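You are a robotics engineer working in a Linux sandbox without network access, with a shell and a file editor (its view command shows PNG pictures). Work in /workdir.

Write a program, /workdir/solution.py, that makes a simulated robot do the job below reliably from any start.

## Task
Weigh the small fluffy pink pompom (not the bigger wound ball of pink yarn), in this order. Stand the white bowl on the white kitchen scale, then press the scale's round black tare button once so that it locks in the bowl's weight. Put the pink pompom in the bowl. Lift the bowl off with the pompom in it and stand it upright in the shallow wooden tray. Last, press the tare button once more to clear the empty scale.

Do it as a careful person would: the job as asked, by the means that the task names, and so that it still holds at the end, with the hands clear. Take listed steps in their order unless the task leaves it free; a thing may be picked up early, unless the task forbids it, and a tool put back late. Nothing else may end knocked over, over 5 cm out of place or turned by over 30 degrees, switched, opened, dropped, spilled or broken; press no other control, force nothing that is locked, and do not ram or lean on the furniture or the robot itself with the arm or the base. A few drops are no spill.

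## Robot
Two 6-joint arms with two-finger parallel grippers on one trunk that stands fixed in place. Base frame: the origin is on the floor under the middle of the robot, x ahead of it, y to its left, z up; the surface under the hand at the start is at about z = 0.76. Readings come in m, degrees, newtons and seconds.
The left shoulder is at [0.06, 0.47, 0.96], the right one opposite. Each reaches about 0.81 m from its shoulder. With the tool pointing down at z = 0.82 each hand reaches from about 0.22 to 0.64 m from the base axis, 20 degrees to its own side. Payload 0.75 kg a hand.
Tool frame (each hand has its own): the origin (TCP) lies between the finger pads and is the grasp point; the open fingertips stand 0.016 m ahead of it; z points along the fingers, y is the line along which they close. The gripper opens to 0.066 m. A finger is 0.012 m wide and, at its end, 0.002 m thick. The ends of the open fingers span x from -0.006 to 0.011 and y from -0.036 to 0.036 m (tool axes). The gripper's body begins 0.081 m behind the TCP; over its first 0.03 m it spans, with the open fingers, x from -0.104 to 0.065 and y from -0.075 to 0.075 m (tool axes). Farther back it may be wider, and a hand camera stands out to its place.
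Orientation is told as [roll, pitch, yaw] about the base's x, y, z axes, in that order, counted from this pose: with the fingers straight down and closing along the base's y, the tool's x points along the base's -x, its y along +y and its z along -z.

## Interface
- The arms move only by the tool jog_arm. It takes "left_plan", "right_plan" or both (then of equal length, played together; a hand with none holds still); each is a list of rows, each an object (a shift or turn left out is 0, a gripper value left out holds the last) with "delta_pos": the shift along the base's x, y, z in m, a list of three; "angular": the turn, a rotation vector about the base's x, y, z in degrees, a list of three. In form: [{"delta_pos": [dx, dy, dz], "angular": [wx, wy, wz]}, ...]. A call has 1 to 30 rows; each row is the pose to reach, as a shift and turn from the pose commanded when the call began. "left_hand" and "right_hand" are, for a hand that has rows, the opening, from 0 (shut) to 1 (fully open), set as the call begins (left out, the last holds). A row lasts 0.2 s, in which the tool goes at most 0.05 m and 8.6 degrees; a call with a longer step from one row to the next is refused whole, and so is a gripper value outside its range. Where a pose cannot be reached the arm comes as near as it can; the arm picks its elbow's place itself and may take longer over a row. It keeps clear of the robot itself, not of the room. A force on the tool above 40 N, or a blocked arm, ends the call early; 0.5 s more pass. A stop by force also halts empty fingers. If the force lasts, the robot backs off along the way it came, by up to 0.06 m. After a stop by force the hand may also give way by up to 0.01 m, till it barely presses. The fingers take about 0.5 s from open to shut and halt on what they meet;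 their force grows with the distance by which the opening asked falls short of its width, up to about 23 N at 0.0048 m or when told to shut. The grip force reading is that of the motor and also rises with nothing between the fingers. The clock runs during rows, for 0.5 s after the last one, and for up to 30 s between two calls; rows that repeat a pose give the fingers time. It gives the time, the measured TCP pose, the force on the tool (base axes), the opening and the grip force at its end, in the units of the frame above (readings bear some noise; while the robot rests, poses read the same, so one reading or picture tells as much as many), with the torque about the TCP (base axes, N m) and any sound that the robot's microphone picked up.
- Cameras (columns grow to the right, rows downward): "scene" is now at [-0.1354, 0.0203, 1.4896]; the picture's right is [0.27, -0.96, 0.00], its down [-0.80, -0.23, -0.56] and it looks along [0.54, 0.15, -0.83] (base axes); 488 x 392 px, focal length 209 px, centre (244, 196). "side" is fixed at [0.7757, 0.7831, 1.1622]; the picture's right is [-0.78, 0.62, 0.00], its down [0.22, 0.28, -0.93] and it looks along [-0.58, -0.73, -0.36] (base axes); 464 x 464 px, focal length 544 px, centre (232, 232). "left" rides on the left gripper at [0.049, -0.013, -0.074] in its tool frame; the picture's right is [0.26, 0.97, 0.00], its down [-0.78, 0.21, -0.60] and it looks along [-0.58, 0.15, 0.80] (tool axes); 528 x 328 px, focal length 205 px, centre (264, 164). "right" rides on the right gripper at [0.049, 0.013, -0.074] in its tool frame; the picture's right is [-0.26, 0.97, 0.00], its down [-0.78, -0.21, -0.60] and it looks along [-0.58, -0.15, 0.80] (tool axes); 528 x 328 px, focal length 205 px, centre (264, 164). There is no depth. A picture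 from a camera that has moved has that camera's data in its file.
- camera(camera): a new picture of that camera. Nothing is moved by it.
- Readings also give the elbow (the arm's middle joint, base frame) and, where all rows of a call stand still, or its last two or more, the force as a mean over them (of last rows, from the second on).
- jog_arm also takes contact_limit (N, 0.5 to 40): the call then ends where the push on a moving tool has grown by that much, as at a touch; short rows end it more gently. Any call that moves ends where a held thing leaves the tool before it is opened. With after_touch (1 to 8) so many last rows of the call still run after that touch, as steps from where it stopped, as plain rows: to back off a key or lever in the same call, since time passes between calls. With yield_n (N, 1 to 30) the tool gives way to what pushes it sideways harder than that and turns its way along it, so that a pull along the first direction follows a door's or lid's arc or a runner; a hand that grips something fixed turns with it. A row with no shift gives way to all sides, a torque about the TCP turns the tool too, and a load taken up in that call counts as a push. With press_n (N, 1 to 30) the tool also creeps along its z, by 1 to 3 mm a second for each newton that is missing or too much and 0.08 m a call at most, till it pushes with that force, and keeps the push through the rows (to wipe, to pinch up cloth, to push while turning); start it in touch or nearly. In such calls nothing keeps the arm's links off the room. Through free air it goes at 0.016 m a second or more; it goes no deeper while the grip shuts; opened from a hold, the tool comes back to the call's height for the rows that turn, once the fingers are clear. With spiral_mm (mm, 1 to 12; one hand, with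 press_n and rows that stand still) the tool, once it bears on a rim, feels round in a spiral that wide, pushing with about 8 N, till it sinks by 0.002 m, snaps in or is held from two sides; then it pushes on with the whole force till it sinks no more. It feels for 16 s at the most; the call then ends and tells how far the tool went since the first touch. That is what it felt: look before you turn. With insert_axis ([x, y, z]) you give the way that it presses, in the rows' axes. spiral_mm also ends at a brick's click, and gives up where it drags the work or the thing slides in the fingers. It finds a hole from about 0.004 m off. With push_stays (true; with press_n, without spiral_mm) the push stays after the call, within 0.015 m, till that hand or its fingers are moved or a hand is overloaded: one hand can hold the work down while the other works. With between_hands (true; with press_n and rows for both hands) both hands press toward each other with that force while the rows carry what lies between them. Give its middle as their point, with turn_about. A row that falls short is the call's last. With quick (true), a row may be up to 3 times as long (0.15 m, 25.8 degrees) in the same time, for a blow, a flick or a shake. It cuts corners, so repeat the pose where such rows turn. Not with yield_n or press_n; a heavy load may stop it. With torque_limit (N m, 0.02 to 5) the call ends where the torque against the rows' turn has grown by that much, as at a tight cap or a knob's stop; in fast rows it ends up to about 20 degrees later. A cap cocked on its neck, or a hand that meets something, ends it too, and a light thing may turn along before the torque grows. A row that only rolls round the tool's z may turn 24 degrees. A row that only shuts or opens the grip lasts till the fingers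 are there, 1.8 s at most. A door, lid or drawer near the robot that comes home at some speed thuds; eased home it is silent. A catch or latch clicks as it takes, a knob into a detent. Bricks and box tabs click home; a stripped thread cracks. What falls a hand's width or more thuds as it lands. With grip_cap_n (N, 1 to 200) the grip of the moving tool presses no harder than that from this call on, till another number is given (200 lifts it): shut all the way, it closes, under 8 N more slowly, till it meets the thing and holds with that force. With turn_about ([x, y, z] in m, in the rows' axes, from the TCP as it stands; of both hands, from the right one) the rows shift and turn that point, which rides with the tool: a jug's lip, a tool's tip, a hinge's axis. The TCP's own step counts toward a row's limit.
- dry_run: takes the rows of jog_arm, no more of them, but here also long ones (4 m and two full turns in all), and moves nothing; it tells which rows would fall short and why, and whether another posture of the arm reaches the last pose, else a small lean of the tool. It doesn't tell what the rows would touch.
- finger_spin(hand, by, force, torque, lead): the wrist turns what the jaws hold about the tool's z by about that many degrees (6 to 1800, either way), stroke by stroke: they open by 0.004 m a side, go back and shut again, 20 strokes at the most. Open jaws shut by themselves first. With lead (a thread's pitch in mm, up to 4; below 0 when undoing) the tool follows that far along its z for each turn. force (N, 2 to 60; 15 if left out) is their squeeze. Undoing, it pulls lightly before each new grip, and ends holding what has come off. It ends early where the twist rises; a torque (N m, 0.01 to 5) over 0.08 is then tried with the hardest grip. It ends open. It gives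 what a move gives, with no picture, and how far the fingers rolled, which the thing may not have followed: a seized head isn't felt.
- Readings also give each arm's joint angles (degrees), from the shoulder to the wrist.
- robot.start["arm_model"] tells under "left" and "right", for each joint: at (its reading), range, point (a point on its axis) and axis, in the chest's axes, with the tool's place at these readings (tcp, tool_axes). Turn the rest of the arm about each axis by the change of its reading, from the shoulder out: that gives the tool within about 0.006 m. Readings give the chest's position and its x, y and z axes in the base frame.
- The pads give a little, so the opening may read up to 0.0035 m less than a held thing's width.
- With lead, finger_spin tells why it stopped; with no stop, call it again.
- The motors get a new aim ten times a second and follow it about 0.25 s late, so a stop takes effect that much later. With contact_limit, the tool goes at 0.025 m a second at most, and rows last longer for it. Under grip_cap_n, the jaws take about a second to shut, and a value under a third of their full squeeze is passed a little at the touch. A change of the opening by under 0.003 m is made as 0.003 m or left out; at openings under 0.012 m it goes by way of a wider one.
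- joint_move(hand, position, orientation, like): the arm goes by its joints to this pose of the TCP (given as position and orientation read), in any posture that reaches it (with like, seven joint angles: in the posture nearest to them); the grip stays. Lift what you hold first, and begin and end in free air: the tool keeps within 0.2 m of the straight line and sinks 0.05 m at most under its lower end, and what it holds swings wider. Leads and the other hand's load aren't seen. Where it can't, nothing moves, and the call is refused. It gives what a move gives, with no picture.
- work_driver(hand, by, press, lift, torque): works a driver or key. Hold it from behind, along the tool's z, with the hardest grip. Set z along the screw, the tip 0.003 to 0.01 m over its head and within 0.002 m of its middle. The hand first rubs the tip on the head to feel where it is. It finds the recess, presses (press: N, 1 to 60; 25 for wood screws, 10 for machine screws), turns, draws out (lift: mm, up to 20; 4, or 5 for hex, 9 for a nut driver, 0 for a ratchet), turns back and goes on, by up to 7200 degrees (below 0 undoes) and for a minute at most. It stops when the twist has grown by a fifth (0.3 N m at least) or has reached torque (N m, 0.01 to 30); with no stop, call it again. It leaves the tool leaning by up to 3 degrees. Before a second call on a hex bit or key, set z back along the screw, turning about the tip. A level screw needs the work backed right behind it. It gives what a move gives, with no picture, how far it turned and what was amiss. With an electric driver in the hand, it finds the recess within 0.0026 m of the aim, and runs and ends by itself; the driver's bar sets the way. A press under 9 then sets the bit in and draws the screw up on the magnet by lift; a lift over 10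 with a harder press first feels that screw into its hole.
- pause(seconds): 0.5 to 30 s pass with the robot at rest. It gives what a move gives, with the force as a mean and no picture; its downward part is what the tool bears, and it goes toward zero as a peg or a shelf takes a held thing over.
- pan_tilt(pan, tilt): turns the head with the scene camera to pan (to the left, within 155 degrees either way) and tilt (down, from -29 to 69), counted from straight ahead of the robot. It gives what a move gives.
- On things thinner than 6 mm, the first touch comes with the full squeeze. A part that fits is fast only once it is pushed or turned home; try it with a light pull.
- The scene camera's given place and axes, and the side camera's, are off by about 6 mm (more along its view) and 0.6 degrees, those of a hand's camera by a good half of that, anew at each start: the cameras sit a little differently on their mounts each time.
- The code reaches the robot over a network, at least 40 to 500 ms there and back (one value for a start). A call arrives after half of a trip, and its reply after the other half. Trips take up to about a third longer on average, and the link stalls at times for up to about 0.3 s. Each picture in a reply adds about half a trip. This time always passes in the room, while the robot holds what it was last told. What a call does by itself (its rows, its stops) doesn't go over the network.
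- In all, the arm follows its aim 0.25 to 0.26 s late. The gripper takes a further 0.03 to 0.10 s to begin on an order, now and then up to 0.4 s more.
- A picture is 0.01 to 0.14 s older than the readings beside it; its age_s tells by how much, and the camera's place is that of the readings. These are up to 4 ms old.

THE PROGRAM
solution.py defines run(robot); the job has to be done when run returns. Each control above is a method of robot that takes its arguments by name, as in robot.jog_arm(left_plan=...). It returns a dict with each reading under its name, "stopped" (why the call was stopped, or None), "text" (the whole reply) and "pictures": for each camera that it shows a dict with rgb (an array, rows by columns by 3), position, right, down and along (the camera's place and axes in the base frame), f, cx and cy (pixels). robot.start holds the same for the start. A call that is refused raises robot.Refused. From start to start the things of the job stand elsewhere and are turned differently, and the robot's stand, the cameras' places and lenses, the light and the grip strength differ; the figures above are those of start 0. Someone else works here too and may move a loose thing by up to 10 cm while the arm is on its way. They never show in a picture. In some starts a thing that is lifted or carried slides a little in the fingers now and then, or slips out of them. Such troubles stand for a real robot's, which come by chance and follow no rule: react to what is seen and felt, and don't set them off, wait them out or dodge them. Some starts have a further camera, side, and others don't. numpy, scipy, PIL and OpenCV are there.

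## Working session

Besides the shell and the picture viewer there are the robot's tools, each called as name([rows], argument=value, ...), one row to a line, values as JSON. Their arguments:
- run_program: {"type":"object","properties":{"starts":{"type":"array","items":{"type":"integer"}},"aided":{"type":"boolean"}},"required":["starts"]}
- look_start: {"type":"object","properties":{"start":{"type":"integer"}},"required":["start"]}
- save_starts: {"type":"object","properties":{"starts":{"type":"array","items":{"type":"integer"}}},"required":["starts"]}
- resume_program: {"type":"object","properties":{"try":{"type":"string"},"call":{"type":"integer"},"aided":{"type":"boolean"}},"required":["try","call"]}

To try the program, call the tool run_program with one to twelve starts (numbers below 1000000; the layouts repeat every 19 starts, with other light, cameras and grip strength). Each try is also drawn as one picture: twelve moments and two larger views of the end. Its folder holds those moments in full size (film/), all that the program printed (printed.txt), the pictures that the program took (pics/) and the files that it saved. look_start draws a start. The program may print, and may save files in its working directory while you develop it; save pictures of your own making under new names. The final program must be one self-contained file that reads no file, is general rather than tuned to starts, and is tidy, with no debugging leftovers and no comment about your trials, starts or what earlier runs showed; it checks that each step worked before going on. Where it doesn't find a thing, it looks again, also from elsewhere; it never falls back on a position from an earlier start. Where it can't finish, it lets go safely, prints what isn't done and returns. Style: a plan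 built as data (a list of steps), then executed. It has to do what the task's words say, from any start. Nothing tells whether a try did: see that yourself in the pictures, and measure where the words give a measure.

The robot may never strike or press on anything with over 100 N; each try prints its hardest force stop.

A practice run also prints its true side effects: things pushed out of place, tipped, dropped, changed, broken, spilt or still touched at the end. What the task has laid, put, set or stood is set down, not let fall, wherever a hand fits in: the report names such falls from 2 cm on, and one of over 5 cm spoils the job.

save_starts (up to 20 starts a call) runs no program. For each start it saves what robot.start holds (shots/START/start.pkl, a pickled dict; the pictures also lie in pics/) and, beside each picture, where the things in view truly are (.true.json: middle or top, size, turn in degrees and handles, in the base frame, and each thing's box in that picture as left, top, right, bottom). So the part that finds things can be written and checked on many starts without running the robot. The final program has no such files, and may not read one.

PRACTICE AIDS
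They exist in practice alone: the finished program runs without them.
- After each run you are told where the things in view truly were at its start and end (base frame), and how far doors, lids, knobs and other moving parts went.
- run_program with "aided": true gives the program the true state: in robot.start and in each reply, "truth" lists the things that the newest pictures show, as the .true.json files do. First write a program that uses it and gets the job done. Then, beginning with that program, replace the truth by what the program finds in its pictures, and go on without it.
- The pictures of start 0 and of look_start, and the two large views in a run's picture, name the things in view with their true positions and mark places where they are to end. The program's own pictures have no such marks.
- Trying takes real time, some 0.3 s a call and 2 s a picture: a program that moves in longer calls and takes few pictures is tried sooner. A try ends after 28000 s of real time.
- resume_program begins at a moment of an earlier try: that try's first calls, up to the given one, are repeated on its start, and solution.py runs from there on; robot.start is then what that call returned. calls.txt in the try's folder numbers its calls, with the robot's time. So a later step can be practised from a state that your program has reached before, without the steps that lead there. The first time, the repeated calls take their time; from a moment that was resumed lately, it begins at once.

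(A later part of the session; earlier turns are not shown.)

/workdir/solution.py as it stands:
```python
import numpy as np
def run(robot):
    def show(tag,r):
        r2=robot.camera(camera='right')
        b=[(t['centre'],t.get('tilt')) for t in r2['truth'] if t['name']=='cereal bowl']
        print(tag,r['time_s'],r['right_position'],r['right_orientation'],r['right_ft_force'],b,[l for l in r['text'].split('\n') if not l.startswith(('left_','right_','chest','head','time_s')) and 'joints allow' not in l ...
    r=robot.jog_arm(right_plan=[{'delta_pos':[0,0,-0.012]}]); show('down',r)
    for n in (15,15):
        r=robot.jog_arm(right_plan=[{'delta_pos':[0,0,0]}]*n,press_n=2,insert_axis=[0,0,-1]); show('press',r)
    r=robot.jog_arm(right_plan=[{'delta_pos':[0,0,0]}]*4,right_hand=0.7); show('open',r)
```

```bash
cd /workdir && wc -l src/* && cat src/a_head.py src/b_things.py src/c_view.py
```

```text
  136 src/a_head.py
  106 src/b_things.py
  132 src/c_view.py
  103 src/d_fit.py
  146 src/e_hand.py
  102 src/f_table.py
  220 src/g_steps.py
  945 total
"""Weigh the pink pompom: bowl on the scale, tare, pompom in, bowl to the tray, tare.

The things are found by fitting their outlines to the edges in a picture. The
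scene camera tells roughly where they stand; the hand cameras then measure them
against the fingers, because the arms' own readings are too coarse for that.
All lengths are in metres, all angles in degrees.
"""
from dataclasses import dataclass, field, replace
from itertools import pairwise, product

import cv2
import numpy as np
from scipy.ndimage import map_coordinates
from scipy.spatial.transform import Rotation

TABLE = 0.76
UP = np.array([0.0, 0.0, 1.0])
FINGERS_DOWN = np.diag([-1.0, 1.0, -1.0])
FULL_OPENING = 0.066
ARM, WRIST = 0.606, 0.2                             # shoulder to wrist when stretched; wrist to TCP
RIM_OPENING, POMPOM_RELEASE = 0.046, 0.050
FULL_GRIP, SOFT_GRIP = 200, 5                       # newtons at most
CARRY_PACE = 0.015                                  # for each row of 0.2 s
FINGERTIP = np.array([0.003, 0.0, 0.016])           # tool frame


# ------------------------------------------------------------------ geometry

def turn(vector):
    """Matrix of a rotation vector."""
    return Rotation.from_rotvec(np.array(vector, float), degrees=True).as_matrix()


def turn_vector(matrix):
    return Rotation.from_matrix(matrix).as_rotvec(degrees=True)


def heading(angle):
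    """Level unit vectors at these angles from the base's x."""
    angle = np.radians(angle)
    return np.stack([np.cos(angle), np.sin(angle), 0 * angle], axis=-1)


def bearing(vector):
    return float(np.degrees(np.arctan2(vector[1], vector[0])))


def length(vector):
    return float(np.linalg.norm(vector))


def unit(vectors):
    return vectors / (np.linalg.norm(vectors, axis=-1, keepdims=True) + 1e-12)


def angle_between(a, b):
    return float(np.degrees(np.arccos(np.clip(unit(a) @ unit(b), -1, 1))))


def leaning(yaw, lean, toward):
    """Tool axes with the fingers down, turned by yaw, their tips swung toward a bearing."""
    return turn(lean * heading(toward - 90)) @ turn(yaw * UP) @ FINGERS_DOWN


def level_gap(a, b):
    return length((a - b)[:2])


def ring(centre, radius, count):
    """Points and tangents of a level circle, anticlockwise."""
    angles = np.arange(count) * 360 / count
    return np.add(centre, radius * heading(angles)), heading(angles + 90)


def frame(centre, size, count, corner=0.0):
    """Points and tangents of a level rectangle with round corners, anticlockwise."""
    points, tangents = [], []
    for side in range(4):
        out, along = heading(90.0 * side), heading(90.0 * side + 90)
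        depth, span = size[side % 2] / 2, size[1 - side % 2] / 2 - corner
        steps = max(2, round(count * span / sum(size)))
        for share in (np.arange(steps) + 0.5) / steps * 2 - 1:
            points.append(depth * out + share * span * along)
            tangents.append(along)
        for angle in (90.0 * side + 22, 90.0 * side + 68) if corner else ():
            points.append((depth - corner) * out + span * along + corner * heading(angle))
            tangents.append(heading(angle + 90))
    return np.add(centre, points), np.array(tangents)


def inverted(edge):
    return edge[0], -edge[1]


def joined(*edges):
    return tuple(np.concatenate(part) for part in zip(*edges))


def box_distance(points, size, height):
    """Distance of points from an upright box that stands on the origin."""
    beyond = np.abs(points - [0, 0, height / 2]) - np.array([*size, height]) / 2
    return np.linalg.norm(np.maximum(beyond, 0), axis=1) + np.minimum(beyond.max(axis=1), 0)




@dataclass
class Pose:
    position: np.ndarray
    axes: np.ndarray = field(default_factory=lambda: np.eye(3))

    def place(self, points):
        return np.asarray(points) @ self.axes.T + self.position

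    def local(self, points):
        return (np.asarray(points) - self.position) @ self.axes

    def shifted(self, shift):
        return replace(self, position=self.position + shift)

    def backed(self, distance):
        return self.shifted(-distance * self.axes[:, 2])

    def turned(self, matrix, pivot):
        return Pose(matrix @ (self.position - pivot) + pivot, matrix @ self.axes)

    def __matmul__(self, inner):
        return Pose(self.place(inner.position), self.axes @ inner.axes)

    @property
    def inverse(self):
        return Pose(self.local(np.zeros(3)), self.axes.T)

    @property
    def tilt(self):
        return angle_between(self.axes[:, 2], UP)


# ---------------------------------------------------------------- the things
# Each has its origin in the middle of its underside. Its edges are points with
# tangents that have the brighter side on their left, seen from above. Its seat is
# where another thing is to stand on it, give or take the play.

class Scale:
    name = "scale"
    size, height = (0.22, 0.17), 0.018
    yaws, least_score = range(0, 360, 6), 0.72
    seat, play, top = np.array([0.022, 0.0, height]), (0.025, 0.025), size
    button = np.array([-0.086, -0.055, height + 0.003])
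    display = np.array([-0.086, 0.0, height])
    edges = joined(frame([0, 0, height - 0.001], size, 56, corner=0.02),
                   inverted(frame(display, (0.024, 0.060), 18)),
                   inverted(ring(button - 0.001 * UP, 0.009, 10)))
    hull = edges[0]

    def distance(self, points):
        return box_distance(points, self.size, self.height)


class Panel:
    """The scale's end with the display and the button, which the bowl leaves free."""
    name = "scale's button"
    height = Scale.height
    yaws, least_score = Scale.yaws, 0.65
    edges = tuple(part[Scale.edges[0][:, 0] < -0.03] for part in Scale.edges)


class Tray:
    name = "tray"
    size, height = (0.26, 0.17), 0.03
    yaws, least_score = range(0, 180, 4), 0.68
    seat, play, top = np.array([0.0, 0.0, 0.004]), (0.055, 0.016), (0.244, 0.154)
    edges = joined(frame([0, 0, height], size, 56), inverted(frame([0, 0, height], top, 40)))
    hull = edges[0]

    def distance(self, points):
        hollow = box_distance(points - self.seat, self.top, 1.0)
        return np.maximum(box_distance(points, self.size, self.height), -hollow)


class Bowl:
    name = "bowl"
    height = 0.068
    yaws, least_score = (0,), 0.55
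    seat, play, top = np.array([0.0, 0.0, 0.008]), (0.048, 0.048), (0.096, 0.096)
    profile = ((0.075, 0.066), (0.0735, 0.057), (0.0705, 0.047), (0.066, 0.037),
               (0.059, 0.027), (0.049, 0.017), (0.032, 0.0))                # radius, height
    edges = ring([0, 0, 0.0665], 0.075, 72)
    hull = np.concatenate([ring([0, 0, z], radius, 36)[0] for radius, z in profile])

    def silhouette(self, eye):
        """The edges as seen from close by, where the wall may show beyond the rim."""
        out, (radii, heights) = heading(np.arange(0, 360, 5.0)), np.array(self.profile).T
        outermost = ((radii - (out @ eye)[:, None]) / (eye[2] - heights)).argmax(axis=1)
        return radii[outermost, None] * out + heights[outermost, None] * UP, self.edges[1]

    def distance(self, points):
        return np.linalg.norm(points[:, None] - self.hull, axis=2).min(axis=1)


class Pompom:
    name = "pompom"
    radius, fluff = 0.02, 0.0225
    height = radius                                 # of its middle, by which it is located
    hull = ring([0, 0, height], radius, 8)[0]

    def distance(self, points):
        return np.linalg.norm(points - self.radius * UP, axis=1) - self.radius


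SCALE, PANEL, TRAY, BOWL, POMPOM = Scale(), Panel(), Tray(), Bowl(), Pompom()


def finger_edges(width):
    """Outline of the open fingers as the hand's camera sees it, in the tool frame."""
    edges = []
    for side in (1, -1):
        top, inner = np.array([[0.0083, side * width / 2, 0.016], [-0.0017, side * width / 2, 0.016]])
        for start, way, span, sense in ((top, [0.205, side * 0.43, -1], 0.028, side),
                                        (inner, [-0.345, side * 0.091, -1], 0.04, -side),
                                        (inner, [1, 0, 0], 0.008, side)):
            points = start + np.linspace(0.002, span, 10)[:, None] * way
            edges.append((points, np.tile(sense * unit(np.array(way, float)), (10, 1))))
    return joined(*edges)


def finger_sections(width, side):
    """Corners of one finger's cross sections from its tip back, in the tool frame."""
    sections = ((0.016, (-0.002, 0.0085), 0.002), (-0.014, (-0.013, 0.0145), 0.014),
                (-0.028, (-0.018, 0.02), 0.022), (-0.044, (-0.023, 0.023), 0.028),
                (-0.068, (-0.03, 0.023), 0.031))
    return np.array([[(x, side * (width / 2 + y), z) for x, y in product(xs, (0, thickness))]
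                     for z, xs, thickness in sections])


def gripper_points(width):
    """Points on the fingers, the gripper's body and the camera, in the tool frame."""
    fingers = [np.linspace(near, far, 3).reshape(-1, 3) for side in (1, -1)
               for near, far in pairwise(finger_sections(width, side))]
    body = product(np.linspace(-0.104, 0.065, 7), np.linspace(-0.075, 0.075, 6), [-0.081])
    camera = product([0.03, 0.07], [-0.03, 0.0, 0.03], [-0.07])
    return np.concatenate([*fingers, list(body), list(camera)])
# ------------------------------------------------------------------ pictures

class View:
    """A picture, its camera, and which of its pixels the robot leaves free."""

    def __init__(self, picture):
        self.rgb = np.asarray(picture["rgb"], np.float32)
        self.camera = Pose(np.array(picture["position"], float),
                           np.array([picture[k] for k in ("right", "down", "along")], float).T)
        self.focal = picture["f"]
        self.middle = np.array([picture["cx"], picture["cy"]]) - 0.5
        self.free = np.ones(self.rgb.shape[:2], np.uint8)
        self.pivot = None                           # the TCP, where the camera rides on a hand
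        self.shade = np.log(cv2.GaussianBlur(self.rgb @ np.float32([0.1, 0.3, 0.6]), (0, 0), 0.8) + 20)
        self.slope = np.gradient(self.shade)[::-1]

    def project(self, points):
        seen = self.camera.local(points)
        return self.middle + self.focal * seen[..., :2] / np.maximum(seen[..., 2:], 0.005)

    def rays(self, pixels):
        across = (np.asarray(pixels) - self.middle) / self.focal
        return unit(np.concatenate([across, np.ones_like(across[..., :1])], -1) @ self.camera.axes.T)

    def at_height(self, ray, height):
        return self.camera.position + ray * (height - self.camera.position[2]) / min(ray[2], -1e-3)

    def normals(self, points, tangents):
        """Unit vectors in the picture that point across edges, to their brighter side."""
        along = unit(self.project(points + 1e-4 * tangents) - self.project(points))
        return np.stack([along[:, 1], -along[:, 0]], axis=1)

    def hide(self, points, margin=3):
        """Mark the convex hull of these points as covered."""
        pixels = np.clip(self.project(points), -5000, 5000).astype(np.int32)
        hull = cv2.convexHull(pixels)
        cv2.fillConvexPoly(self.free, hull, 0)
        cv2.polylines(self.free, [hull], True, 0, 2 * margin)

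    def hide_dark(self):
        """Mark as covered what is large and much darker than the table: the arms."""
        grid = np.array(list(product(np.linspace(0.25, 0.6, 12), np.linspace(-0.5, 0.5, 30), [TABLE])))
        table = np.percentile(self.sample(self.shade, self.project(grid)), 40)
        dark = cv2.morphologyEx((self.shade < table - 0.35).astype(np.uint8), cv2.MORPH_OPEN, np.ones((5, 5)))
        self.free[cv2.dilate(dark, np.ones((5, 5))) > 0] = 0

    def shows(self, pixels):
        column, row = np.moveaxis(np.round(pixels).astype(int), -1, 0)
        rows, columns = self.free.shape
        inside = (column > 1) & (column < columns - 2) & (row > 1) & (row < rows - 2)
        return inside & (self.free[row.clip(0, rows - 1), column.clip(0, columns - 1)] > 0)

    @staticmethod
    def sample(image, pixels):
        return map_coordinates(image, [pixels[..., 1], pixels[..., 0]], order=1, mode="nearest")

    def edges_near(self, points, tangents, reach):
        """For each outline point the picture's matching edge within reach (pixels).

        Returns the edges' pixels, the normals, and weights from 0 (none) to 1 (clear).
        """
        pixels, normals = self.project(points), self.normals(points, tangents)
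        steps = np.linspace(-reach - 0.5, reach + 0.5, 2 * round(3 * reach) + 5)
        probes = pixels[:, None] + steps[:, None] * normals[:, None]
        slope = np.stack([self.sample(part, probes) for part in self.slope], axis=-1)
        rise = (slope * normals[:, None]).sum(axis=-1)
        peak = (rise > np.roll(rise, 1, 1)) & (rise >= np.roll(rise, -1, 1)) & self.shows(probes)
        peak &= rise > 0.88 * np.linalg.norm(slope, axis=-1)
        peak[:, [0, -1]] = False
        merit = np.sqrt(np.abs(rise)) * peak * np.exp(-0.5 * (steps / reach) ** 2)
        best = np.arange(len(points)), merit.argmax(axis=1)
        return probes[best], normals, np.clip(rise[best] / 0.035, 0, 1) * peak[best]


def align(view, outline, values, expected, spread, reaches):
    """Vary values until outline(values) lies on the picture's edges.

    Each value is held to what is expected by its spread. Returns the values, the
    share of the visible outline that lies on edges, and the share that is visible.
    """
    values, spread = np.array(values, float), np.array(spread, float)
    for reach in reaches:
        targets, normals, weights = view.edges_near(*outline(values), reach)

        def misses(trial):
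            return ((view.project(outline(trial)[0]) - targets) * normals).sum(axis=1)

        miss = misses(values)
        slopes = np.stack([misses(values + 0.01 * step) - miss for step in np.diag(spread)], 1) / 0.01
        step, noise = np.zeros(len(values)), 0.7 + 0.35 * reach
        for _ in range(4):
            trust = weights / (1 + ((miss + slopes @ step) / (0.6 * noise)) ** 2) / noise ** 2
            step = -np.linalg.solve(slopes.T * trust @ slopes + np.eye(len(values)),
                                    slopes.T * trust @ miss + (values - expected) / spread)
        values += step * spread
    points, tangents = outline(values)
    visible = view.shows(view.project(points))
    weights = view.edges_near(points, tangents, 1.3)[2]
    return values, weights[visible].sum() / max(1, visible.sum()), visible.mean()


def candidates(view, thing, centre, half_size, cell=0.004, count=4):
    """Likely upright poses of a thing whose underside is level with centre."""
    xs, ys = (np.arange(c - h - 0.17, c + h + 0.17, cell) for c, h in zip(centre, half_size))
    grid = np.stack(np.meshgrid(xs, ys, [centre[2] + thing.height], indexing="ij"), -1)[:, :, 0]
    pixels = view.project(grid)
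    shown = view.shows(pixels)
    slope = np.stack(np.gradient(cv2.GaussianBlur(view.sample(view.shade, pixels), (0, 0), 0.7)), -1)
    slope *= shown[..., None] / np.hypot(np.linalg.norm(slope, axis=-1, keepdims=True), 0.05)
    strength = np.linalg.norm(slope, axis=-1)
    answers = []
    for angle in range(0, 360, 15):
        match = np.maximum(slope @ heading(angle)[:2] / (strength + 1e-9), 0) ** 6 * strength
        match = cv2.GaussianBlur(cv2.dilate(match.astype(np.float32), np.ones((3, 3))), (0, 0), 0.8)
        answers.append(np.where(shown, match, 0.3).astype(np.float32))
    border = int(0.17 / cell)
    rows, columns = len(xs) - 2 * border, len(ys) - 2 * border
    scores = np.zeros((len(thing.yaws), rows, columns), np.float32)
    for score, yaw in zip(scores, thing.yaws):
        points, tangents = (part @ turn(yaw * UP).T for part in thing.edges)
        for (row, column), tangent in zip(np.round(points[:, :2] / cell).astype(int) + border, tangents):
            answer = answers[round((bearing(tangent) + 90) / 15) % 24]
            score += answer[row:row + rows, column:column + columns]
    found, gap = [], max(2, round(0.012 / cell))
    for _ in range(count):
        k, row, column = np.unravel_index(scores.argmax(), scores.shape)
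        found.append(Pose(np.array([xs[row + border], ys[column + border], centre[2]]),
                          turn(thing.yaws[k] * UP)))
        scores[max(0, k - 2):k + 3, max(0, row - gap):row + gap + 1, max(0, column - gap):column + gap + 1] = 0
    return found
```

```bash
cd /workdir && cat src/d_fit.py src/e_hand.py
```

```text
@dataclass
class Sighting:
    pose: Pose                  # where the thing stands
    apparent: Pose              # the same, with the error in the hand's tilt left in
    score: float
    visible: float

    @property
    def merit(self):
        return (self.score - 0.5) * self.visible

    @property
    def slant(self):
        return self.apparent.axes @ self.pose.axes.T


def fit(view, thing, guess, spread, tries, tilted=False):
    """The best fit of a thing's outline from several starting points round a guess.

    The spread is that of its level place, height, yaw and slant. The slant is put
    down to the hand that bears the camera, unless the thing may be tilted.
    """
    close_bowl = thing is BOWL and view.pivot is not None
    points, tangents = BOWL.silhouette(guess.local(view.camera.position)) if close_bowl else thing.edges

    def posed(values):
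        pose, slant = Pose(values[:3], turn(values[3] * UP) @ guess.axes), turn([*values[4:], 0])
        if tilted or view.pivot is None:
            return [pose.turned(slant, pose.place(thing.height * UP))] * 2
        return pose, pose.turned(slant, view.pivot)

    def outline(values):
        apparent = posed(values)[1]
        return apparent.place(points), tangents @ apparent.axes.T

    expected, spread = np.array([*guess.position, 0, 0, 0]), np.take(spread, [0, 0, 1, 2, 3, 3])
    scatter = np.random.default_rng(0).normal(size=(tries, 6)) * spread * [0.3, 0.3, 1, 0.3, 1, 1]
    scatter[0] = 0
    reaches = (2, 1.5, 1, 1) if view.pivot is None else (18, 13, 9, 6, 4, 3, 2, 1.5, 1.5)
    results = [align(view, outline, expected + offset, expected, spread, reaches) for offset in scatter]
    return max((Sighting(*posed(values), *quality) for values, *quality in results), key=lambda s: s.merit)


def search(view, thing, centre, half_size, known=None):
    """The best sighting of a thing round centre, or None. A known pose is preferred."""
    if thing is POMPOM:
        return search_pompom(view, centre, half_size)
    guesses = ([known] if known else []) + candidates(view, thing, centre, half_size)
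    spread, tries = ((0.02, 0.006, 10, 0.1), 1) if view.pivot is None else ((0.015, 0.006, 4, 3.5), 6)
    sightings = [fit(view, thing, guess, spread, tries) for guess in guesses]
    best = max(sightings, key=lambda s: s.merit + (0.06 if known and s is sightings[0] else 0))
    if thing is BOWL and best.score < 0.7:
        leaning = max((fit(view, thing, guess, (0.02, 0.01, 1, 14), 12, tilted=True) for guess in guesses),
                      key=lambda s: s.merit)
        if leaning.score > max(0.7, best.score + 0.15):
            best = leaning
    return best if best.score > thing.least_score and best.visible > 0.3 else None


def pink_balls(view):
    """Direction and distance of each pink patch, taken as a ball of the pompom's size."""
    red, green, blue = np.log(cv2.GaussianBlur(view.rgb, (0, 0), 1.0) + 8).transpose(2, 0, 1)
    pink = (red - green > 0.4) & (blue - green > 0.12) & (red > blue) & (red > 3.4)
    pink = cv2.morphologyEx(pink.astype(np.uint8), cv2.MORPH_CLOSE, np.ones((3, 3)))
    count, labels = cv2.connectedComponents(pink)
    balls = []
    for label in range(1, count):
        patch = (labels == label).astype(np.uint8)
        depth = cv2.distanceTransform(patch, cv2.DIST_L2, 5)
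        if depth.max() < 1.9:
            continue
        core = (depth > 0.4 * depth.max()).astype(np.uint8)
        without_tail = patch & (cv2.distanceTransform(1 - core, cv2.DIST_L2, 5) <= 0.4 * depth.max() + 1)
        rays = view.rays(np.argwhere(without_tail)[:, ::-1])
        solid_angles = (rays @ view.camera.axes[:, 2]) ** 3 / view.focal ** 2
        balls.append((unit(solid_angles @ rays), POMPOM.fluff / np.sqrt(solid_angles.sum() / np.pi)))
    return balls


def search_pompom(view, centre, half_size):
    """The pink ball round centre that is nearest to the pompom's size, or None."""
    sightings = []
    for ray, distance in pink_balls(view):
        middle = view.at_height(ray, centre[2] + POMPOM.radius)
        size = length(middle - view.camera.position) / distance
        if 0.55 < size < 1.3 and (np.abs(middle - centre)[:2] < half_size).all():
            pose = Pose(middle - POMPOM.radius * UP)
            sightings.append(Sighting(pose, pose, score=1 - abs(size - 1), visible=1.0))
    return max(sightings, key=lambda s: s.score, default=None)


def text_width(view, scale):
    """How wide the text on the scale's display is, or None where it doesn't show."""
    across, along = np.linspace(-0.008, 0.008, 17), np.linspace(-0.0285, 0.0285, 58)
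    grid = np.stack(np.meshgrid(across, along, [0.0], indexing="ij"), -1)[:, :, 0] + SCALE.display
    pixels = view.project(scale.place(grid))
    shade = view.sample(view.shade, pixels)
    darkness = np.percentile(shade, 75) - shade.min(axis=0)
    if not view.shows(pixels).all() or darkness.max() < 0.15:
        return None
    return float(np.ptp(along[darkness > 0.5 * np.percentile(darkness, 90)]))


# ------------------------------------------------------------------ the hands

class Setback(Exception):
    """Something went wrong that a fresh look and another attempt may mend."""


class Hand:
    """One arm with its gripper and camera. Poses are in the arm's own readings."""

    def __init__(self, robot, name):
        self.robot, self.name = robot, name
        self.side = 1 if name == "left" else -1
        self.shoulder = np.array([0.06, 0.47 * self.side, 0.96])
        self.rest = Pose(np.array([0.30, 0.42 * self.side, 1.05]), FINGERS_DOWN)
        self.note(robot.start)
        self.load = None                            # what the fingers hold
        self.trail = []                             # the way that the load has come
        view = View(robot.start["pictures"][name])
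        self.mount = self.pose.inverse @ view.camera
        self.camera_error = self.calibrate(view)

    def note(self, reply):
        turned = Rotation.from_euler("xyz", reply[f"{self.name}_orientation"], degrees=True)
        self.pose = Pose(np.array(reply[f"{self.name}_position"], float), turned.as_matrix() @ FINGERS_DOWN)
        self.width = reply[f"{self.name}_width"]

    def calibrate(self, view):
        """How far the camera sits from its given place, judged by the fingers in its picture."""
        points, tangents = finger_edges(self.width)
        view.pivot = self.pose.position
        fits = [align(view, lambda error: (self.pose.place(points - error), tangents @ self.pose.axes.T),
                      start, np.zeros(3), [0.003] * 3, (14, 12, 10, 8, 5, 3, 2, 1.5))
                for start in [(0, 0, 0), *product((-0.003, 0.003), repeat=3)]]
        error, score, _ = max(fits, key=lambda result: result[1])
        return error if score > 0.6 else np.zeros(3)

    def look(self):
        view = View(self.robot.camera(camera=self.name)["pictures"][self.name])
        self.pose = view.camera @ self.mount.inverse
        view.camera = view.camera.shifted(self.pose.axes @ self.camera_error)
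        view.pivot = self.pose.position
        for side in (1, -1):
            for near, far in pairwise(finger_sections(self.width, side)):
                view.hide(self.pose.place([*near, *far]))
        if self.load is POMPOM:
            view.hide(self.pose.place(list(product((-0.022, 0.022), (-0.012, 0.012), (-0.02, 0.026)))))
        return view

    def spot(self, thing, guess, slack):
        """Sight a thing within slack of a guess. Returns the sighting and the view."""
        view = self.look()
        sighting = search(view, thing, guess.position, (slack, slack), guess)
        if not sighting or level_gap(sighting.pose.position, guess.position) > slack:
            raise Setback(f"the {thing.name} isn't where it was")
        return sighting, view

    def way_to(self, target):
        return target.position - self.pose.position, turn_vector(target.axes @ self.pose.axes.T)

    def jog(self, target, opening=None, pace=0.03, wait=0, **limits):
        """One call toward a pose. Returns its reply; only a touch that was asked for may stop it."""
        shift, rotation = self.way_to(target)
        count = int(np.clip(np.ceil(max(length(shift) / pace, length(rotation) / 6)), 1, 30 - wait))
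        shares = np.minimum(np.arange(1, count + wait + 1) / count, 1)
        order = {f"{self.name}_plan": [{"delta_pos": (share * shift).tolist(),
                                        "angular": (share * rotation).tolist()} for share in shares]}
        if opening is not None:
            order[f"{self.name}_hand"] = opening / FULL_OPENING
        reply = self.robot.jog_arm(**order, **limits)
        self.note(reply)
        if self.load and self.width < 0.002:
            thing, self.load = self.load, None
            raise Setback(f"the {thing.name} has left the fingers")
        if reply["stopped"] and "as much as was asked" not in reply["stopped"]:
            raise Setback(reply["stopped"])
        return reply

    def grasp(self, thing, force):
        self.load, self.trail = thing, []
        self.jog(self.pose, 0.0, wait=7, grip_cap_n=force)
        if self.width > 0.025:
            raise Setback(f"the fingers haven't closed on the {thing.name}")

    def release(self):
        opening, self.load = (RIM_OPENING if self.load is BOWL else POMPOM_RELEASE), None
        self.jog(self.pose, opening, wait=4, grip_cap_n=FULL_GRIP)

    def put_back(self):
        """Return the load by the way it came and set it down where it was taken."""
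        self.jog(self.pose, wait=4)
        trail = self.trail[:]
        for pose in reversed(trail[1:]):
            self.move(pose, pace=CARRY_PACE)
        if trail:
            self.move(trail[0].shifted(0.012 * UP), pace=CARRY_PACE)
            self.feel(trail[0].shifted(-0.01 * UP if self.load is BOWL else 0), force=6)
        self.release()

    def move(self, target, opening=None, pace=0.03, tolerance=0.004):
        """Go to a pose through free air, making up for what the joints' friction holds back."""
        if self.load:
            self.trail.append(self.pose)
        for _ in range(3):
            self.jog(target, opening, pace)
            miss = length(target.position - self.pose.position)
            if miss > 0.045:
                raise Setback(f"the {self.name} hand doesn't get where it should")
            if miss < tolerance:
                break

    def feel(self, target, force, pace=0.008):
        """Go toward a pose until something holds the hand back. Returns the way that is left.

        Friction can pass for a touch, so only a second stop at the same place counts.
        """
        stalls = 0
        for _ in range(7):
            before = self.pose.position
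            if stalls == 2 or length(target.position - before) < 0.003:
                break
            self.jog(target, pace=pace, contact_limit=force)
            stalls = stalls + 1 if length(self.pose.position - before) < 0.002 else 0
        return length(target.position - self.pose.position)

    def park(self):
        """Draw back along the fingers until clear of the things, then go to rest."""
        if self.pose.position[2] < 0.89:
            self.jog(self.pose.backed(0.93 - self.pose.position[2]))
        if length(self.rest.position - self.pose.position) > 0.04:
            self.jog(self.rest, FULL_OPENING, pace=0.04)

    def strain(self, pose):
        """A cost for poses in which the arm is stretched, folded, or its wrist straight or twisted."""
        wrist = pose.backed(WRIST).position - self.shoulder
        stretch, out = length(wrist) / ARM, heading(bearing(wrist))
        slope = np.arcsin(unit(wrist)[2]) - np.arccos(min(stretch, 1))
        bend = angle_between(np.cos(slope) * out + np.sin(slope) * UP, pose.axes[:, 2])
        return (40 * max(0, stretch - 0.92) + 20 * max(0, 0.3 - stretch) + max(0, 35 - bend) / 10
                + (angle_between(-pose.axes[:, 0], out) / 120) ** 4)

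    def reaches(self, *poses):
        rows = [{"delta_pos": shift.tolist(), "angular": rotation.tolist()}
                for shift, rotation in map(self.way_to, poses)]
        return "fall short" not in self.robot.dry_run(**{f"{self.name}_plan": rows})["text"]
```

```bash
cd /workdir && cat src/f_table.py src/g_steps.py dev/wrap.py dev/mk.sh
```

```text
# ------------------------------------------------------ what stands where

class Table:
    """The things' poses as last seen from afar, and the robot that looks at them."""
    middle, half_size = np.array([0.43, 0.0, TABLE]), (0.27, 0.72)

    def __init__(self, robot):
        self.robot = robot
        self.hands = [Hand(robot, name) for name in ("right", "left")]
        self.poses = {}

    def scene(self):
        return View(self.robot.camera(camera="scene")["pictures"]["scene"])

    def viewpoints(self):
        """Pictures of the table: from the head, turned several ways, and then from the hands."""
        for hand in self.hands:
            hand.park()
        for pan in (0, 25, -25):
            self.robot.pan_tilt(pan=pan, tilt=58)
            yield self.scene()
        for hand, (x, y) in product(self.hands, ((0.30, 0.40), (0.30, 0.14), (0.45, 0.20))):
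            hand.jog(Pose(np.array([x, y * hand.side, 1.0]), FINGERS_DOWN), FULL_OPENING)
            view = hand.look()
            hand.jog(hand.rest)
            yield view

    def survey(self, *needed):
        """Find the things afresh, looking from one place after another until the needed ones show."""
        seen = set()
        for view in self.viewpoints():
            found = {}
            for thing in (BOWL, SCALE, TRAY, POMPOM):
                sighting = search(view, thing, self.middle, self.half_size, self.poses.get(thing))
                if sighting:
                    found[thing] = sighting.pose
                    view.hide(sighting.apparent.place(thing.hull), margin=1)
            for thing in (SCALE, TRAY, BOWL, POMPOM):
                if thing in found and thing not in seen:
                    self.poses[thing] = self.settled(thing, found[thing], view)
                    seen.add(thing)
            if seen.issuperset(needed):
                return
        raise Setback("can't find the " + " or the ".join(t.name for t in needed if t not in seen))

    def settled(self, thing, pose, view):
        """Slide a pose along the line of sight until the thing stands on what is under it."""
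        top = pose.place(thing.height * UP)
        bases = {BOWL: (SCALE, TRAY), POMPOM: (BOWL, SCALE, TRAY)}.get(thing, ())
        for base in [*filter(self.poses.get, bases), None]:
            level = self.poses[base].place(base.seat)[2] if base else TABLE
            moved = pose.shifted(view.at_height(top - view.camera.position, level + thing.height) - top)
            if not base or (2 * np.abs(self.poses[base].local(moved.position)[:2]) < base.top).all():
                return moved

    def seated(self, thing, base):
        """Whether a thing stands in its place on or in another."""
        offset = self.poses[base].local(self.poses[thing].position) - base.seat
        return (np.abs(offset) < [*base.play, 0.004]).all() and self.poses[thing].tilt < 8

    def clearance(self, points, ignore=()):
        """How near these points come to the things."""
        return min((thing.distance(pose.local(points)).min() for thing, pose in self.poses.items()
                    if thing not in ignore), default=1.0)

    def choose(self, hand, options, opening, ignore=()):
        """Of the options (pose, cost), the reachable pose that is easiest and has room round it."""
        points = gripper_points(opening)

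        def whole_cost(option):
            pose, cost = option
            swept = np.concatenate([pose.backed(back).place(points) for back in (0, 0.03)])
            room = min(self.clearance(swept, ignore), swept[:, 2].min() - TABLE + 0.02)
            return cost + hand.strain(pose) + 150 * max(0, 0.02 - room)

        for pose, _ in sorted(options, key=whole_cost)[:12]:
            if hand.reaches(pose.backed(0.1), pose):
                return pose
        raise Setback(f"the {hand.name} hand doesn't reach there")

    def handiest(self, options, *places):
        """The hand whose options at all these places strain it least."""
        return min(self.hands, key=lambda hand: sum(
            min(cost + hand.strain(pose) for pose, cost in options(hand, place)) for place in places))

    def seat_from(self, bowl, base):
        """The level way from the carried bowl to its seat as the head sees them, or None."""
        view = self.scene()
        view.hide_dark()
        carried = search(view, BOWL, bowl.position, (0.04, 0.04), bowl)
        if not carried:
            return None
        view.hide(carried.pose.place(BOWL.hull), margin=1)
        known = self.poses[base]
        sighting = search(view, base, known.position, (0.12, 0.12), known)
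        if not sighting:
            return None
        top = carried.pose.place(BOWL.height * UP)
        top = view.at_height(top - view.camera.position, bowl.position[2] + BOWL.height)
        return (self.settled(base, sighting.pose, view).place(base.seat) - top) * [1, 1, 0]


# ---------------------------------------------------------------- the actions

def rim_grips(hand, bowl):
    """Poses, with costs, that pinch the bowl's wall, the fingers lying along it."""
    outward = bearing(bowl.position - hand.shoulder)
    return [(bowl @ Pose(0.051 * UP - 0.070 * heading(outward + swing),
                         leaning(outward + swing + 90 * hand.side, 19, outward + swing)), (swing / 80) ** 2)
            for swing in range(-170, 181, 10)]


def top_grips(hand, point):
    """Poses, with costs, that come down on a point from above."""
    outward = bearing(point - hand.shoulder)
    return [(Pose(point, leaning(yaw, lean, outward)), (lean / 20) ** 2 + (yaw / 120) ** 2)
            for yaw, lean in product(range(-135, 136, 15), (0, 8, 14, 20))]


def aim(sighting, grip):
    """The hand's pose for a grip that is given in a sighted thing's frame."""
    return Pose(sighting.pose.place(grip.position), sighting.apparent.axes @ grip.axes)


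def home_in(hand, thing, pose, grip, standoffs, opening=None, slack=0.06):
    """Close in on a grip along the fingers' line, sighting the thing at each standoff."""
    sighting, view = Sighting(pose, pose, 0, 0), None
    for standoff in standoffs:
        hand.move(aim(sighting, grip).backed(standoff), opening)
        sighting, view = hand.spot(thing, sighting.pose, slack)
        slack = 0.02
        if level_gap(aim(sighting, grip).backed(standoff).position, hand.pose.position) > 0.01:
            hand.move(aim(sighting, grip).backed(standoff))
    return sighting, view


def enter(hand, thing, sighting, grip):
    """Feel the last way in, and make sure that the thing lies between the fingers."""
    for _ in range(3):
        if hand.feel(aim(sighting, grip), force=12) > 0.012:
            raise Setback(f"something is in the way to the {thing.name}")
        latest = hand.spot(thing, sighting.pose, 0.02)[0]
        if length(aim(latest, grip).position - hand.pose.position) < 0.008:
            return
        sighting = latest
    raise Setback(f"the fingers don't get round the {thing.name}")


def take_bowl(table, hand):
    """Pinch the bowl's rim. Returns the sighting that this was done by."""
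    bowl = table.poses[BOWL]
    grip = bowl.inverse @ table.choose(hand, rim_grips(hand, bowl), RIM_OPENING, ignore=[BOWL])
    sighting = home_in(hand, BOWL, bowl, grip, [0.11], RIM_OPENING)[0]
    if max(bowl.tilt, sighting.pose.tilt) > 8:
        bowl = Pose(bowl.position, sighting.pose.axes)
        grip = bowl.inverse @ table.choose(hand, rim_grips(hand, bowl), RIM_OPENING, ignore=[BOWL])
        sighting = home_in(hand, BOWL, sighting.pose, grip, [0.11], slack=0.03)[0]
    sighting = home_in(hand, BOWL, sighting.pose, grip, [0.055], slack=0.02)[0]
    enter(hand, BOWL, sighting, grip)
    hand.grasp(BOWL, FULL_GRIP)
    return sighting


def hold_on_bowl(hand, grip):
    """The grip on the carried bowl as the hand's camera shows it now."""
    sighting = fit(hand.look(), BOWL, hand.pose @ grip.inverse, (0.004, 0.005, 0.1, 7), tries=16)
    if sighting.score < 0.6:
        raise Setback("the bowl has shifted in the fingers")
    return sighting.apparent.inverse @ hand.pose


def stand_bowl(table, base):
    start, seat = table.poses[BOWL], Pose(table.poses[base].place(base.seat))
    hand = table.handiest(rim_grips, start, seat)
    ignore = [BOWL, POMPOM] if base is TRAY else [BOWL]
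    end = table.choose(hand, rim_grips(hand, seat), RIM_OPENING, ignore)
    path = np.linspace(start.position, seat.position, 12)[:, None] * [1, 1, 0] + BOWL.hull[::3]
    height = next((z for z in TABLE + np.arange(0.038, 0.1, 0.004)
                   if table.clearance(path.reshape(-1, 3) + z * UP, ignore) > 0.0195), TABLE + 0.1)

    sighting = take_bowl(table, hand)
    offset = sighting.pose.position - start.position        # from the head's view to the arm's readings
    grip = sighting.pose.inverse @ Pose(hand.pose.position, sighting.slant.T @ hand.pose.axes)
    swing = turn((bearing(end.axes[:, 1]) - bearing(hand.pose.axes[:, 1])) * UP)

    def carrying(place, z, yaw=swing):
        return Pose(np.array([*place[:2], z]) + offset + yaw @ grip.position, yaw @ sighting.slant @ grip.axes)

    hand.move(hand.pose.shifted((height - start.position[2]) * UP), pace=CARRY_PACE)
    grip = hold_on_bowl(hand, grip)
    hand.move(carrying(start.position, height, np.eye(3)), pace=CARRY_PACE)
    for _ in range(4):
        hand.move(carrying(seat.position, height), pace=CARRY_PACE)
        grip = hold_on_bowl(hand, grip)
        bowl = Pose(hand.pose.position - offset - swing @ grip.position)
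        way = table.seat_from(bowl, base)
        if way is None:
            break
        seat = Pose(np.array([*(bowl.position + way)[:2], seat.position[2]]))
        if length(way) < 0.012:
            break
    hand.move(carrying(seat.position, seat.position[2] + 0.01), pace=CARRY_PACE)
    if hand.feel(carrying(seat.position, seat.position[2] - 0.025), force=6, pace=0.005) > 0.04:
        raise Setback(f"the bowl doesn't get down on the {base.name}")
    hand.release()


def lay_pompom(table, base):
    pompom, bowl = table.poses[POMPOM], table.poses[base]
    middle = pompom.place((POMPOM.radius + 0.003) * UP)
    inside = bowl.place(base.seat + (POMPOM.radius + 0.010) * UP)
    hand = table.handiest(top_grips, middle, inside)
    grip = pompom.inverse @ table.choose(hand, top_grips(hand, middle), FULL_OPENING, ignore=[POMPOM])
    drop = bowl.inverse @ table.choose(hand, top_grips(hand, inside), POMPOM_RELEASE, ignore=[POMPOM])

    sighting = home_in(hand, POMPOM, pompom, grip, (0.14, 0.06), FULL_OPENING)[0]
    enter(hand, POMPOM, sighting, grip)
    hand.grasp(POMPOM, SOFT_GRIP)
    hand.move(hand.pose.backed(inside[2] + 0.085 - hand.pose.position[2]), pace=0.02, tolerance=0.01)
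    bowl = bowl.shifted(sighting.pose.position - pompom.position)
    sighting = home_in(hand, base, bowl, drop, (0.085, 0.05))[0]
    if hand.feel(aim(sighting, drop), force=12) > 0.012:
        raise Setback("the pompom doesn't get down into the bowl")
    hand.release()


def tare(table):
    """Press the button once, unless the display shows that the scale is cleared already."""
    scale = table.poses[SCALE]
    button = scale.place(SCALE.button)
    hand = table.handiest(top_grips, button)
    pose = table.choose(hand, top_grips(hand, button), 0.0, ignore=[SCALE])
    grip = scale.inverse @ pose @ Pose(-FINGERTIP)

    sighting, view = home_in(hand, PANEL, scale, grip, [0.10], opening=0.0)
    if shows_zero(view, sighting):
        return
    sighting = home_in(hand, PANEL, sighting.pose, grip, [0.035], slack=0.02)[0]
    clicked = any("click" in hand.jog(aim(sighting, grip).backed(-0.035), pace=0.005, contact_limit=force)["text"]
                  for force in (8, 12, 18, 28))
    hand.move(aim(sighting, grip).backed(0.10), tolerance=0.01)
    for _ in range(3):
        table.robot.pause(seconds=1.0)
        view = hand.look()
        zero = shows_zero(view, search(view, PANEL, sighting.pose.position, (0.03, 0.03), sighting.pose))
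        if zero or (clicked and zero is None):
            return
    raise Setback("the display doesn't show zero")


def shows_zero(view, panel):
    """Whether the display's text is down to one digit; None where it can't be read."""
    width = text_width(view, panel.apparent) if panel else None
    return None if width is None else 0.02 < width < 0.036


# ------------------------------------------------------------------- the plan

@dataclass
class Step:
    text: str
    place: tuple = ()           # (thing, where it is to be put); empty for a press of the button
    given: tuple = ()           # such pairs that must still hold from the steps before


PLAN = [
    Step("stand the bowl on the scale", place=(BOWL, SCALE)),
    Step("tare the scale with the bowl on it", given=((BOWL, SCALE),)),
    Step("put the pompom in the bowl", place=(POMPOM, BOWL), given=((BOWL, SCALE),)),
    Step("stand the bowl in the tray", place=(BOWL, TRAY), given=((POMPOM, BOWL),)),
    Step("clear the empty scale", given=((BOWL, TRAY), (POMPOM, BOWL))),
]
ATTEMPTS = 6


def put(table, thing, base, needed):
    (stand_bowl if thing is BOWL else lay_pompom)(table, base)
    table.survey(*needed)
    if not table.seated(thing, base):
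        raise Setback(f"the {thing.name} hasn't ended in its place")


def attempt(table, step):
    needed = {*(step.place or [SCALE]), *sum(step.given, ())}
    table.survey(*needed)
    for thing, base in step.given:
        if not table.seated(thing, base):
            put(table, thing, base, needed)
    if step.place:
        put(table, *step.place, needed)
    else:
        tare(table)


def stand_clear(table, problems):
    """Set down what the hands hold, and take them away from the things."""
    for hand in table.hands:
        for action in (hand.put_back, hand.release, hand.park):
            try:
                if hand.load or action == hand.park:
                    action()
            except problems as problem:
                print(f"While standing clear: {problem}.")


def run(robot):
    table, problems = Table(robot), (Setback, robot.Refused)
    for number, step in enumerate(PLAN):
        for _ in range(ATTEMPTS):
            try:
                attempt(table, step)
                break
            except problems as problem:
                print(f"Trying to {step.text}: {problem}.")
                stand_clear(table, problems)
        else:
            print("Not done: " + "; ".join(rest.text for rest in PLAN[number:]) + ".")
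            return
        print(f"Done: {step.text}.")
    stand_clear(table, problems)


# ---- dev wrapper
import pickle, time, sys, traceback
_run = run
class Rec:
    def __init__(s, robot):
        s.r = robot; s.start = robot.start; s.Refused = robot.Refused; s.log = []; s.f = open('trace.txt', 'w'); s.T = {}
        s.truth(robot.start)
    def truth(s, r):
        for t in r.get('truth', []):
            if t['name'] == 'pompom' and t['top_z'] - t['centre'][2] > 0.026: continue
            if 'centre' in t: s.T[t['name']] = t
    def say(s, *a): print(*a, file=s.f, flush=True)
    def __getattr__(s, name):
        def call(**kw):
            r = getattr(s.r, name)(**kw); s.truth(r)
            s.log.append((name, kw, {k: v for k, v in r.items()}))
            if name == 'jog_arm':
                h = 'left' if 'left_plan' in kw else 'right'; row = kw[h + '_plan'][-1]
                extra = [l[:110] for l in r['text'].split('\n') if not l.startswith(('left_', 'right_', 'chest', 'head', 'time_s')) and 'joints allow' not in l]
                s.say(len(s.log), 't%.0f' % r['time_s'], h[0], 'd', np.round(np.array(row['delta_pos']) * 1000).astype(int), np.round(row['angular']).astype(int),
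                      {k: v for k, v in kw.items() if 'plan' not in k}, '->', r[h + '_position'], 'F', r[h + '_ft_force'], 'w', r[h + '_width'], np.round(r[h + '_joint angles']).astype(int)[[0,1,3,4,5,6]], extra or '')
            elif name == 'camera':
                s.say(len(s.log), 'PIC', kw['camera'], [(k[:4], s.T[k]['centre'], s.T[k].get('tilt')) for k in ('cereal bowl', 'pompom', 'wooden tray', 'kitchen scale') if k in s.T])
            elif name == 'dry_run': s.say(len(s.log), 'DRY', r['text'][:100])
            return r
        return call
def run(robot):
    R = Rec(robot); g = globals()
    def show(o):
        if isinstance(o, Sighting): return 'S(%s yaw%.0f tilt%.0f slant%s s%.2f v%.2f)' % (np.round(o.pose.position, 4), bearing(o.pose.axes[:, 0]), o.pose.tilt, np.round(turn_vector(o.slant)[:2]), o.score, o.visible)
        if isinstance(o, Pose): return 'P(%s %s)' % (np.round(o.position, 4), np.round(Rotation.from_matrix(o.axes @ FINGERS_DOWN).as_euler('xyz', degrees=True)))
        if isinstance(o, (np.ndarray, float)): return str(np.round(o, 4))
        return getattr(o, 'name', None) or (str(o) if o is None or isinstance(o, (bool, np.bool_)) else '')
    def trace(owner, name, args=True):
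        f = owner[name] if isinstance(owner, dict) else getattr(owner, name)
        def w(*a, **k):
            try: o = f(*a, **k)
            except Setback as e:
                if name == 'attempt': R.say('  !! SETBACK', e)
                raise
            R.say('   ', name, ' '.join(getattr(x, 'name', '') for x in a).strip(), '=', show(o)); return o
        if isinstance(owner, dict): owner[name] = w
        else: setattr(owner, name, w)
    for n in ('search', 'text_width', 'hold_on_bowl', 'attempt'): trace(g, n)
    for n in ('choose', 'seat_from', 'seated'): trace(Table, n)
    for n in ('feel', 'calibrate'): trace(Hand, n)
    try: _run(R)
    finally: pickle.dump((robot.start, R.log), open('rec.pkl', 'wb'))
cd /workdir; cat src/[a-z]_*.py > dev/sol.py
if [ "$1" = dev ]; then cat dev/sol.py dev/wrap.py > solution.py; fi
if [ "$1" = final ]; then cp dev/sol.py solution.py; fi
```

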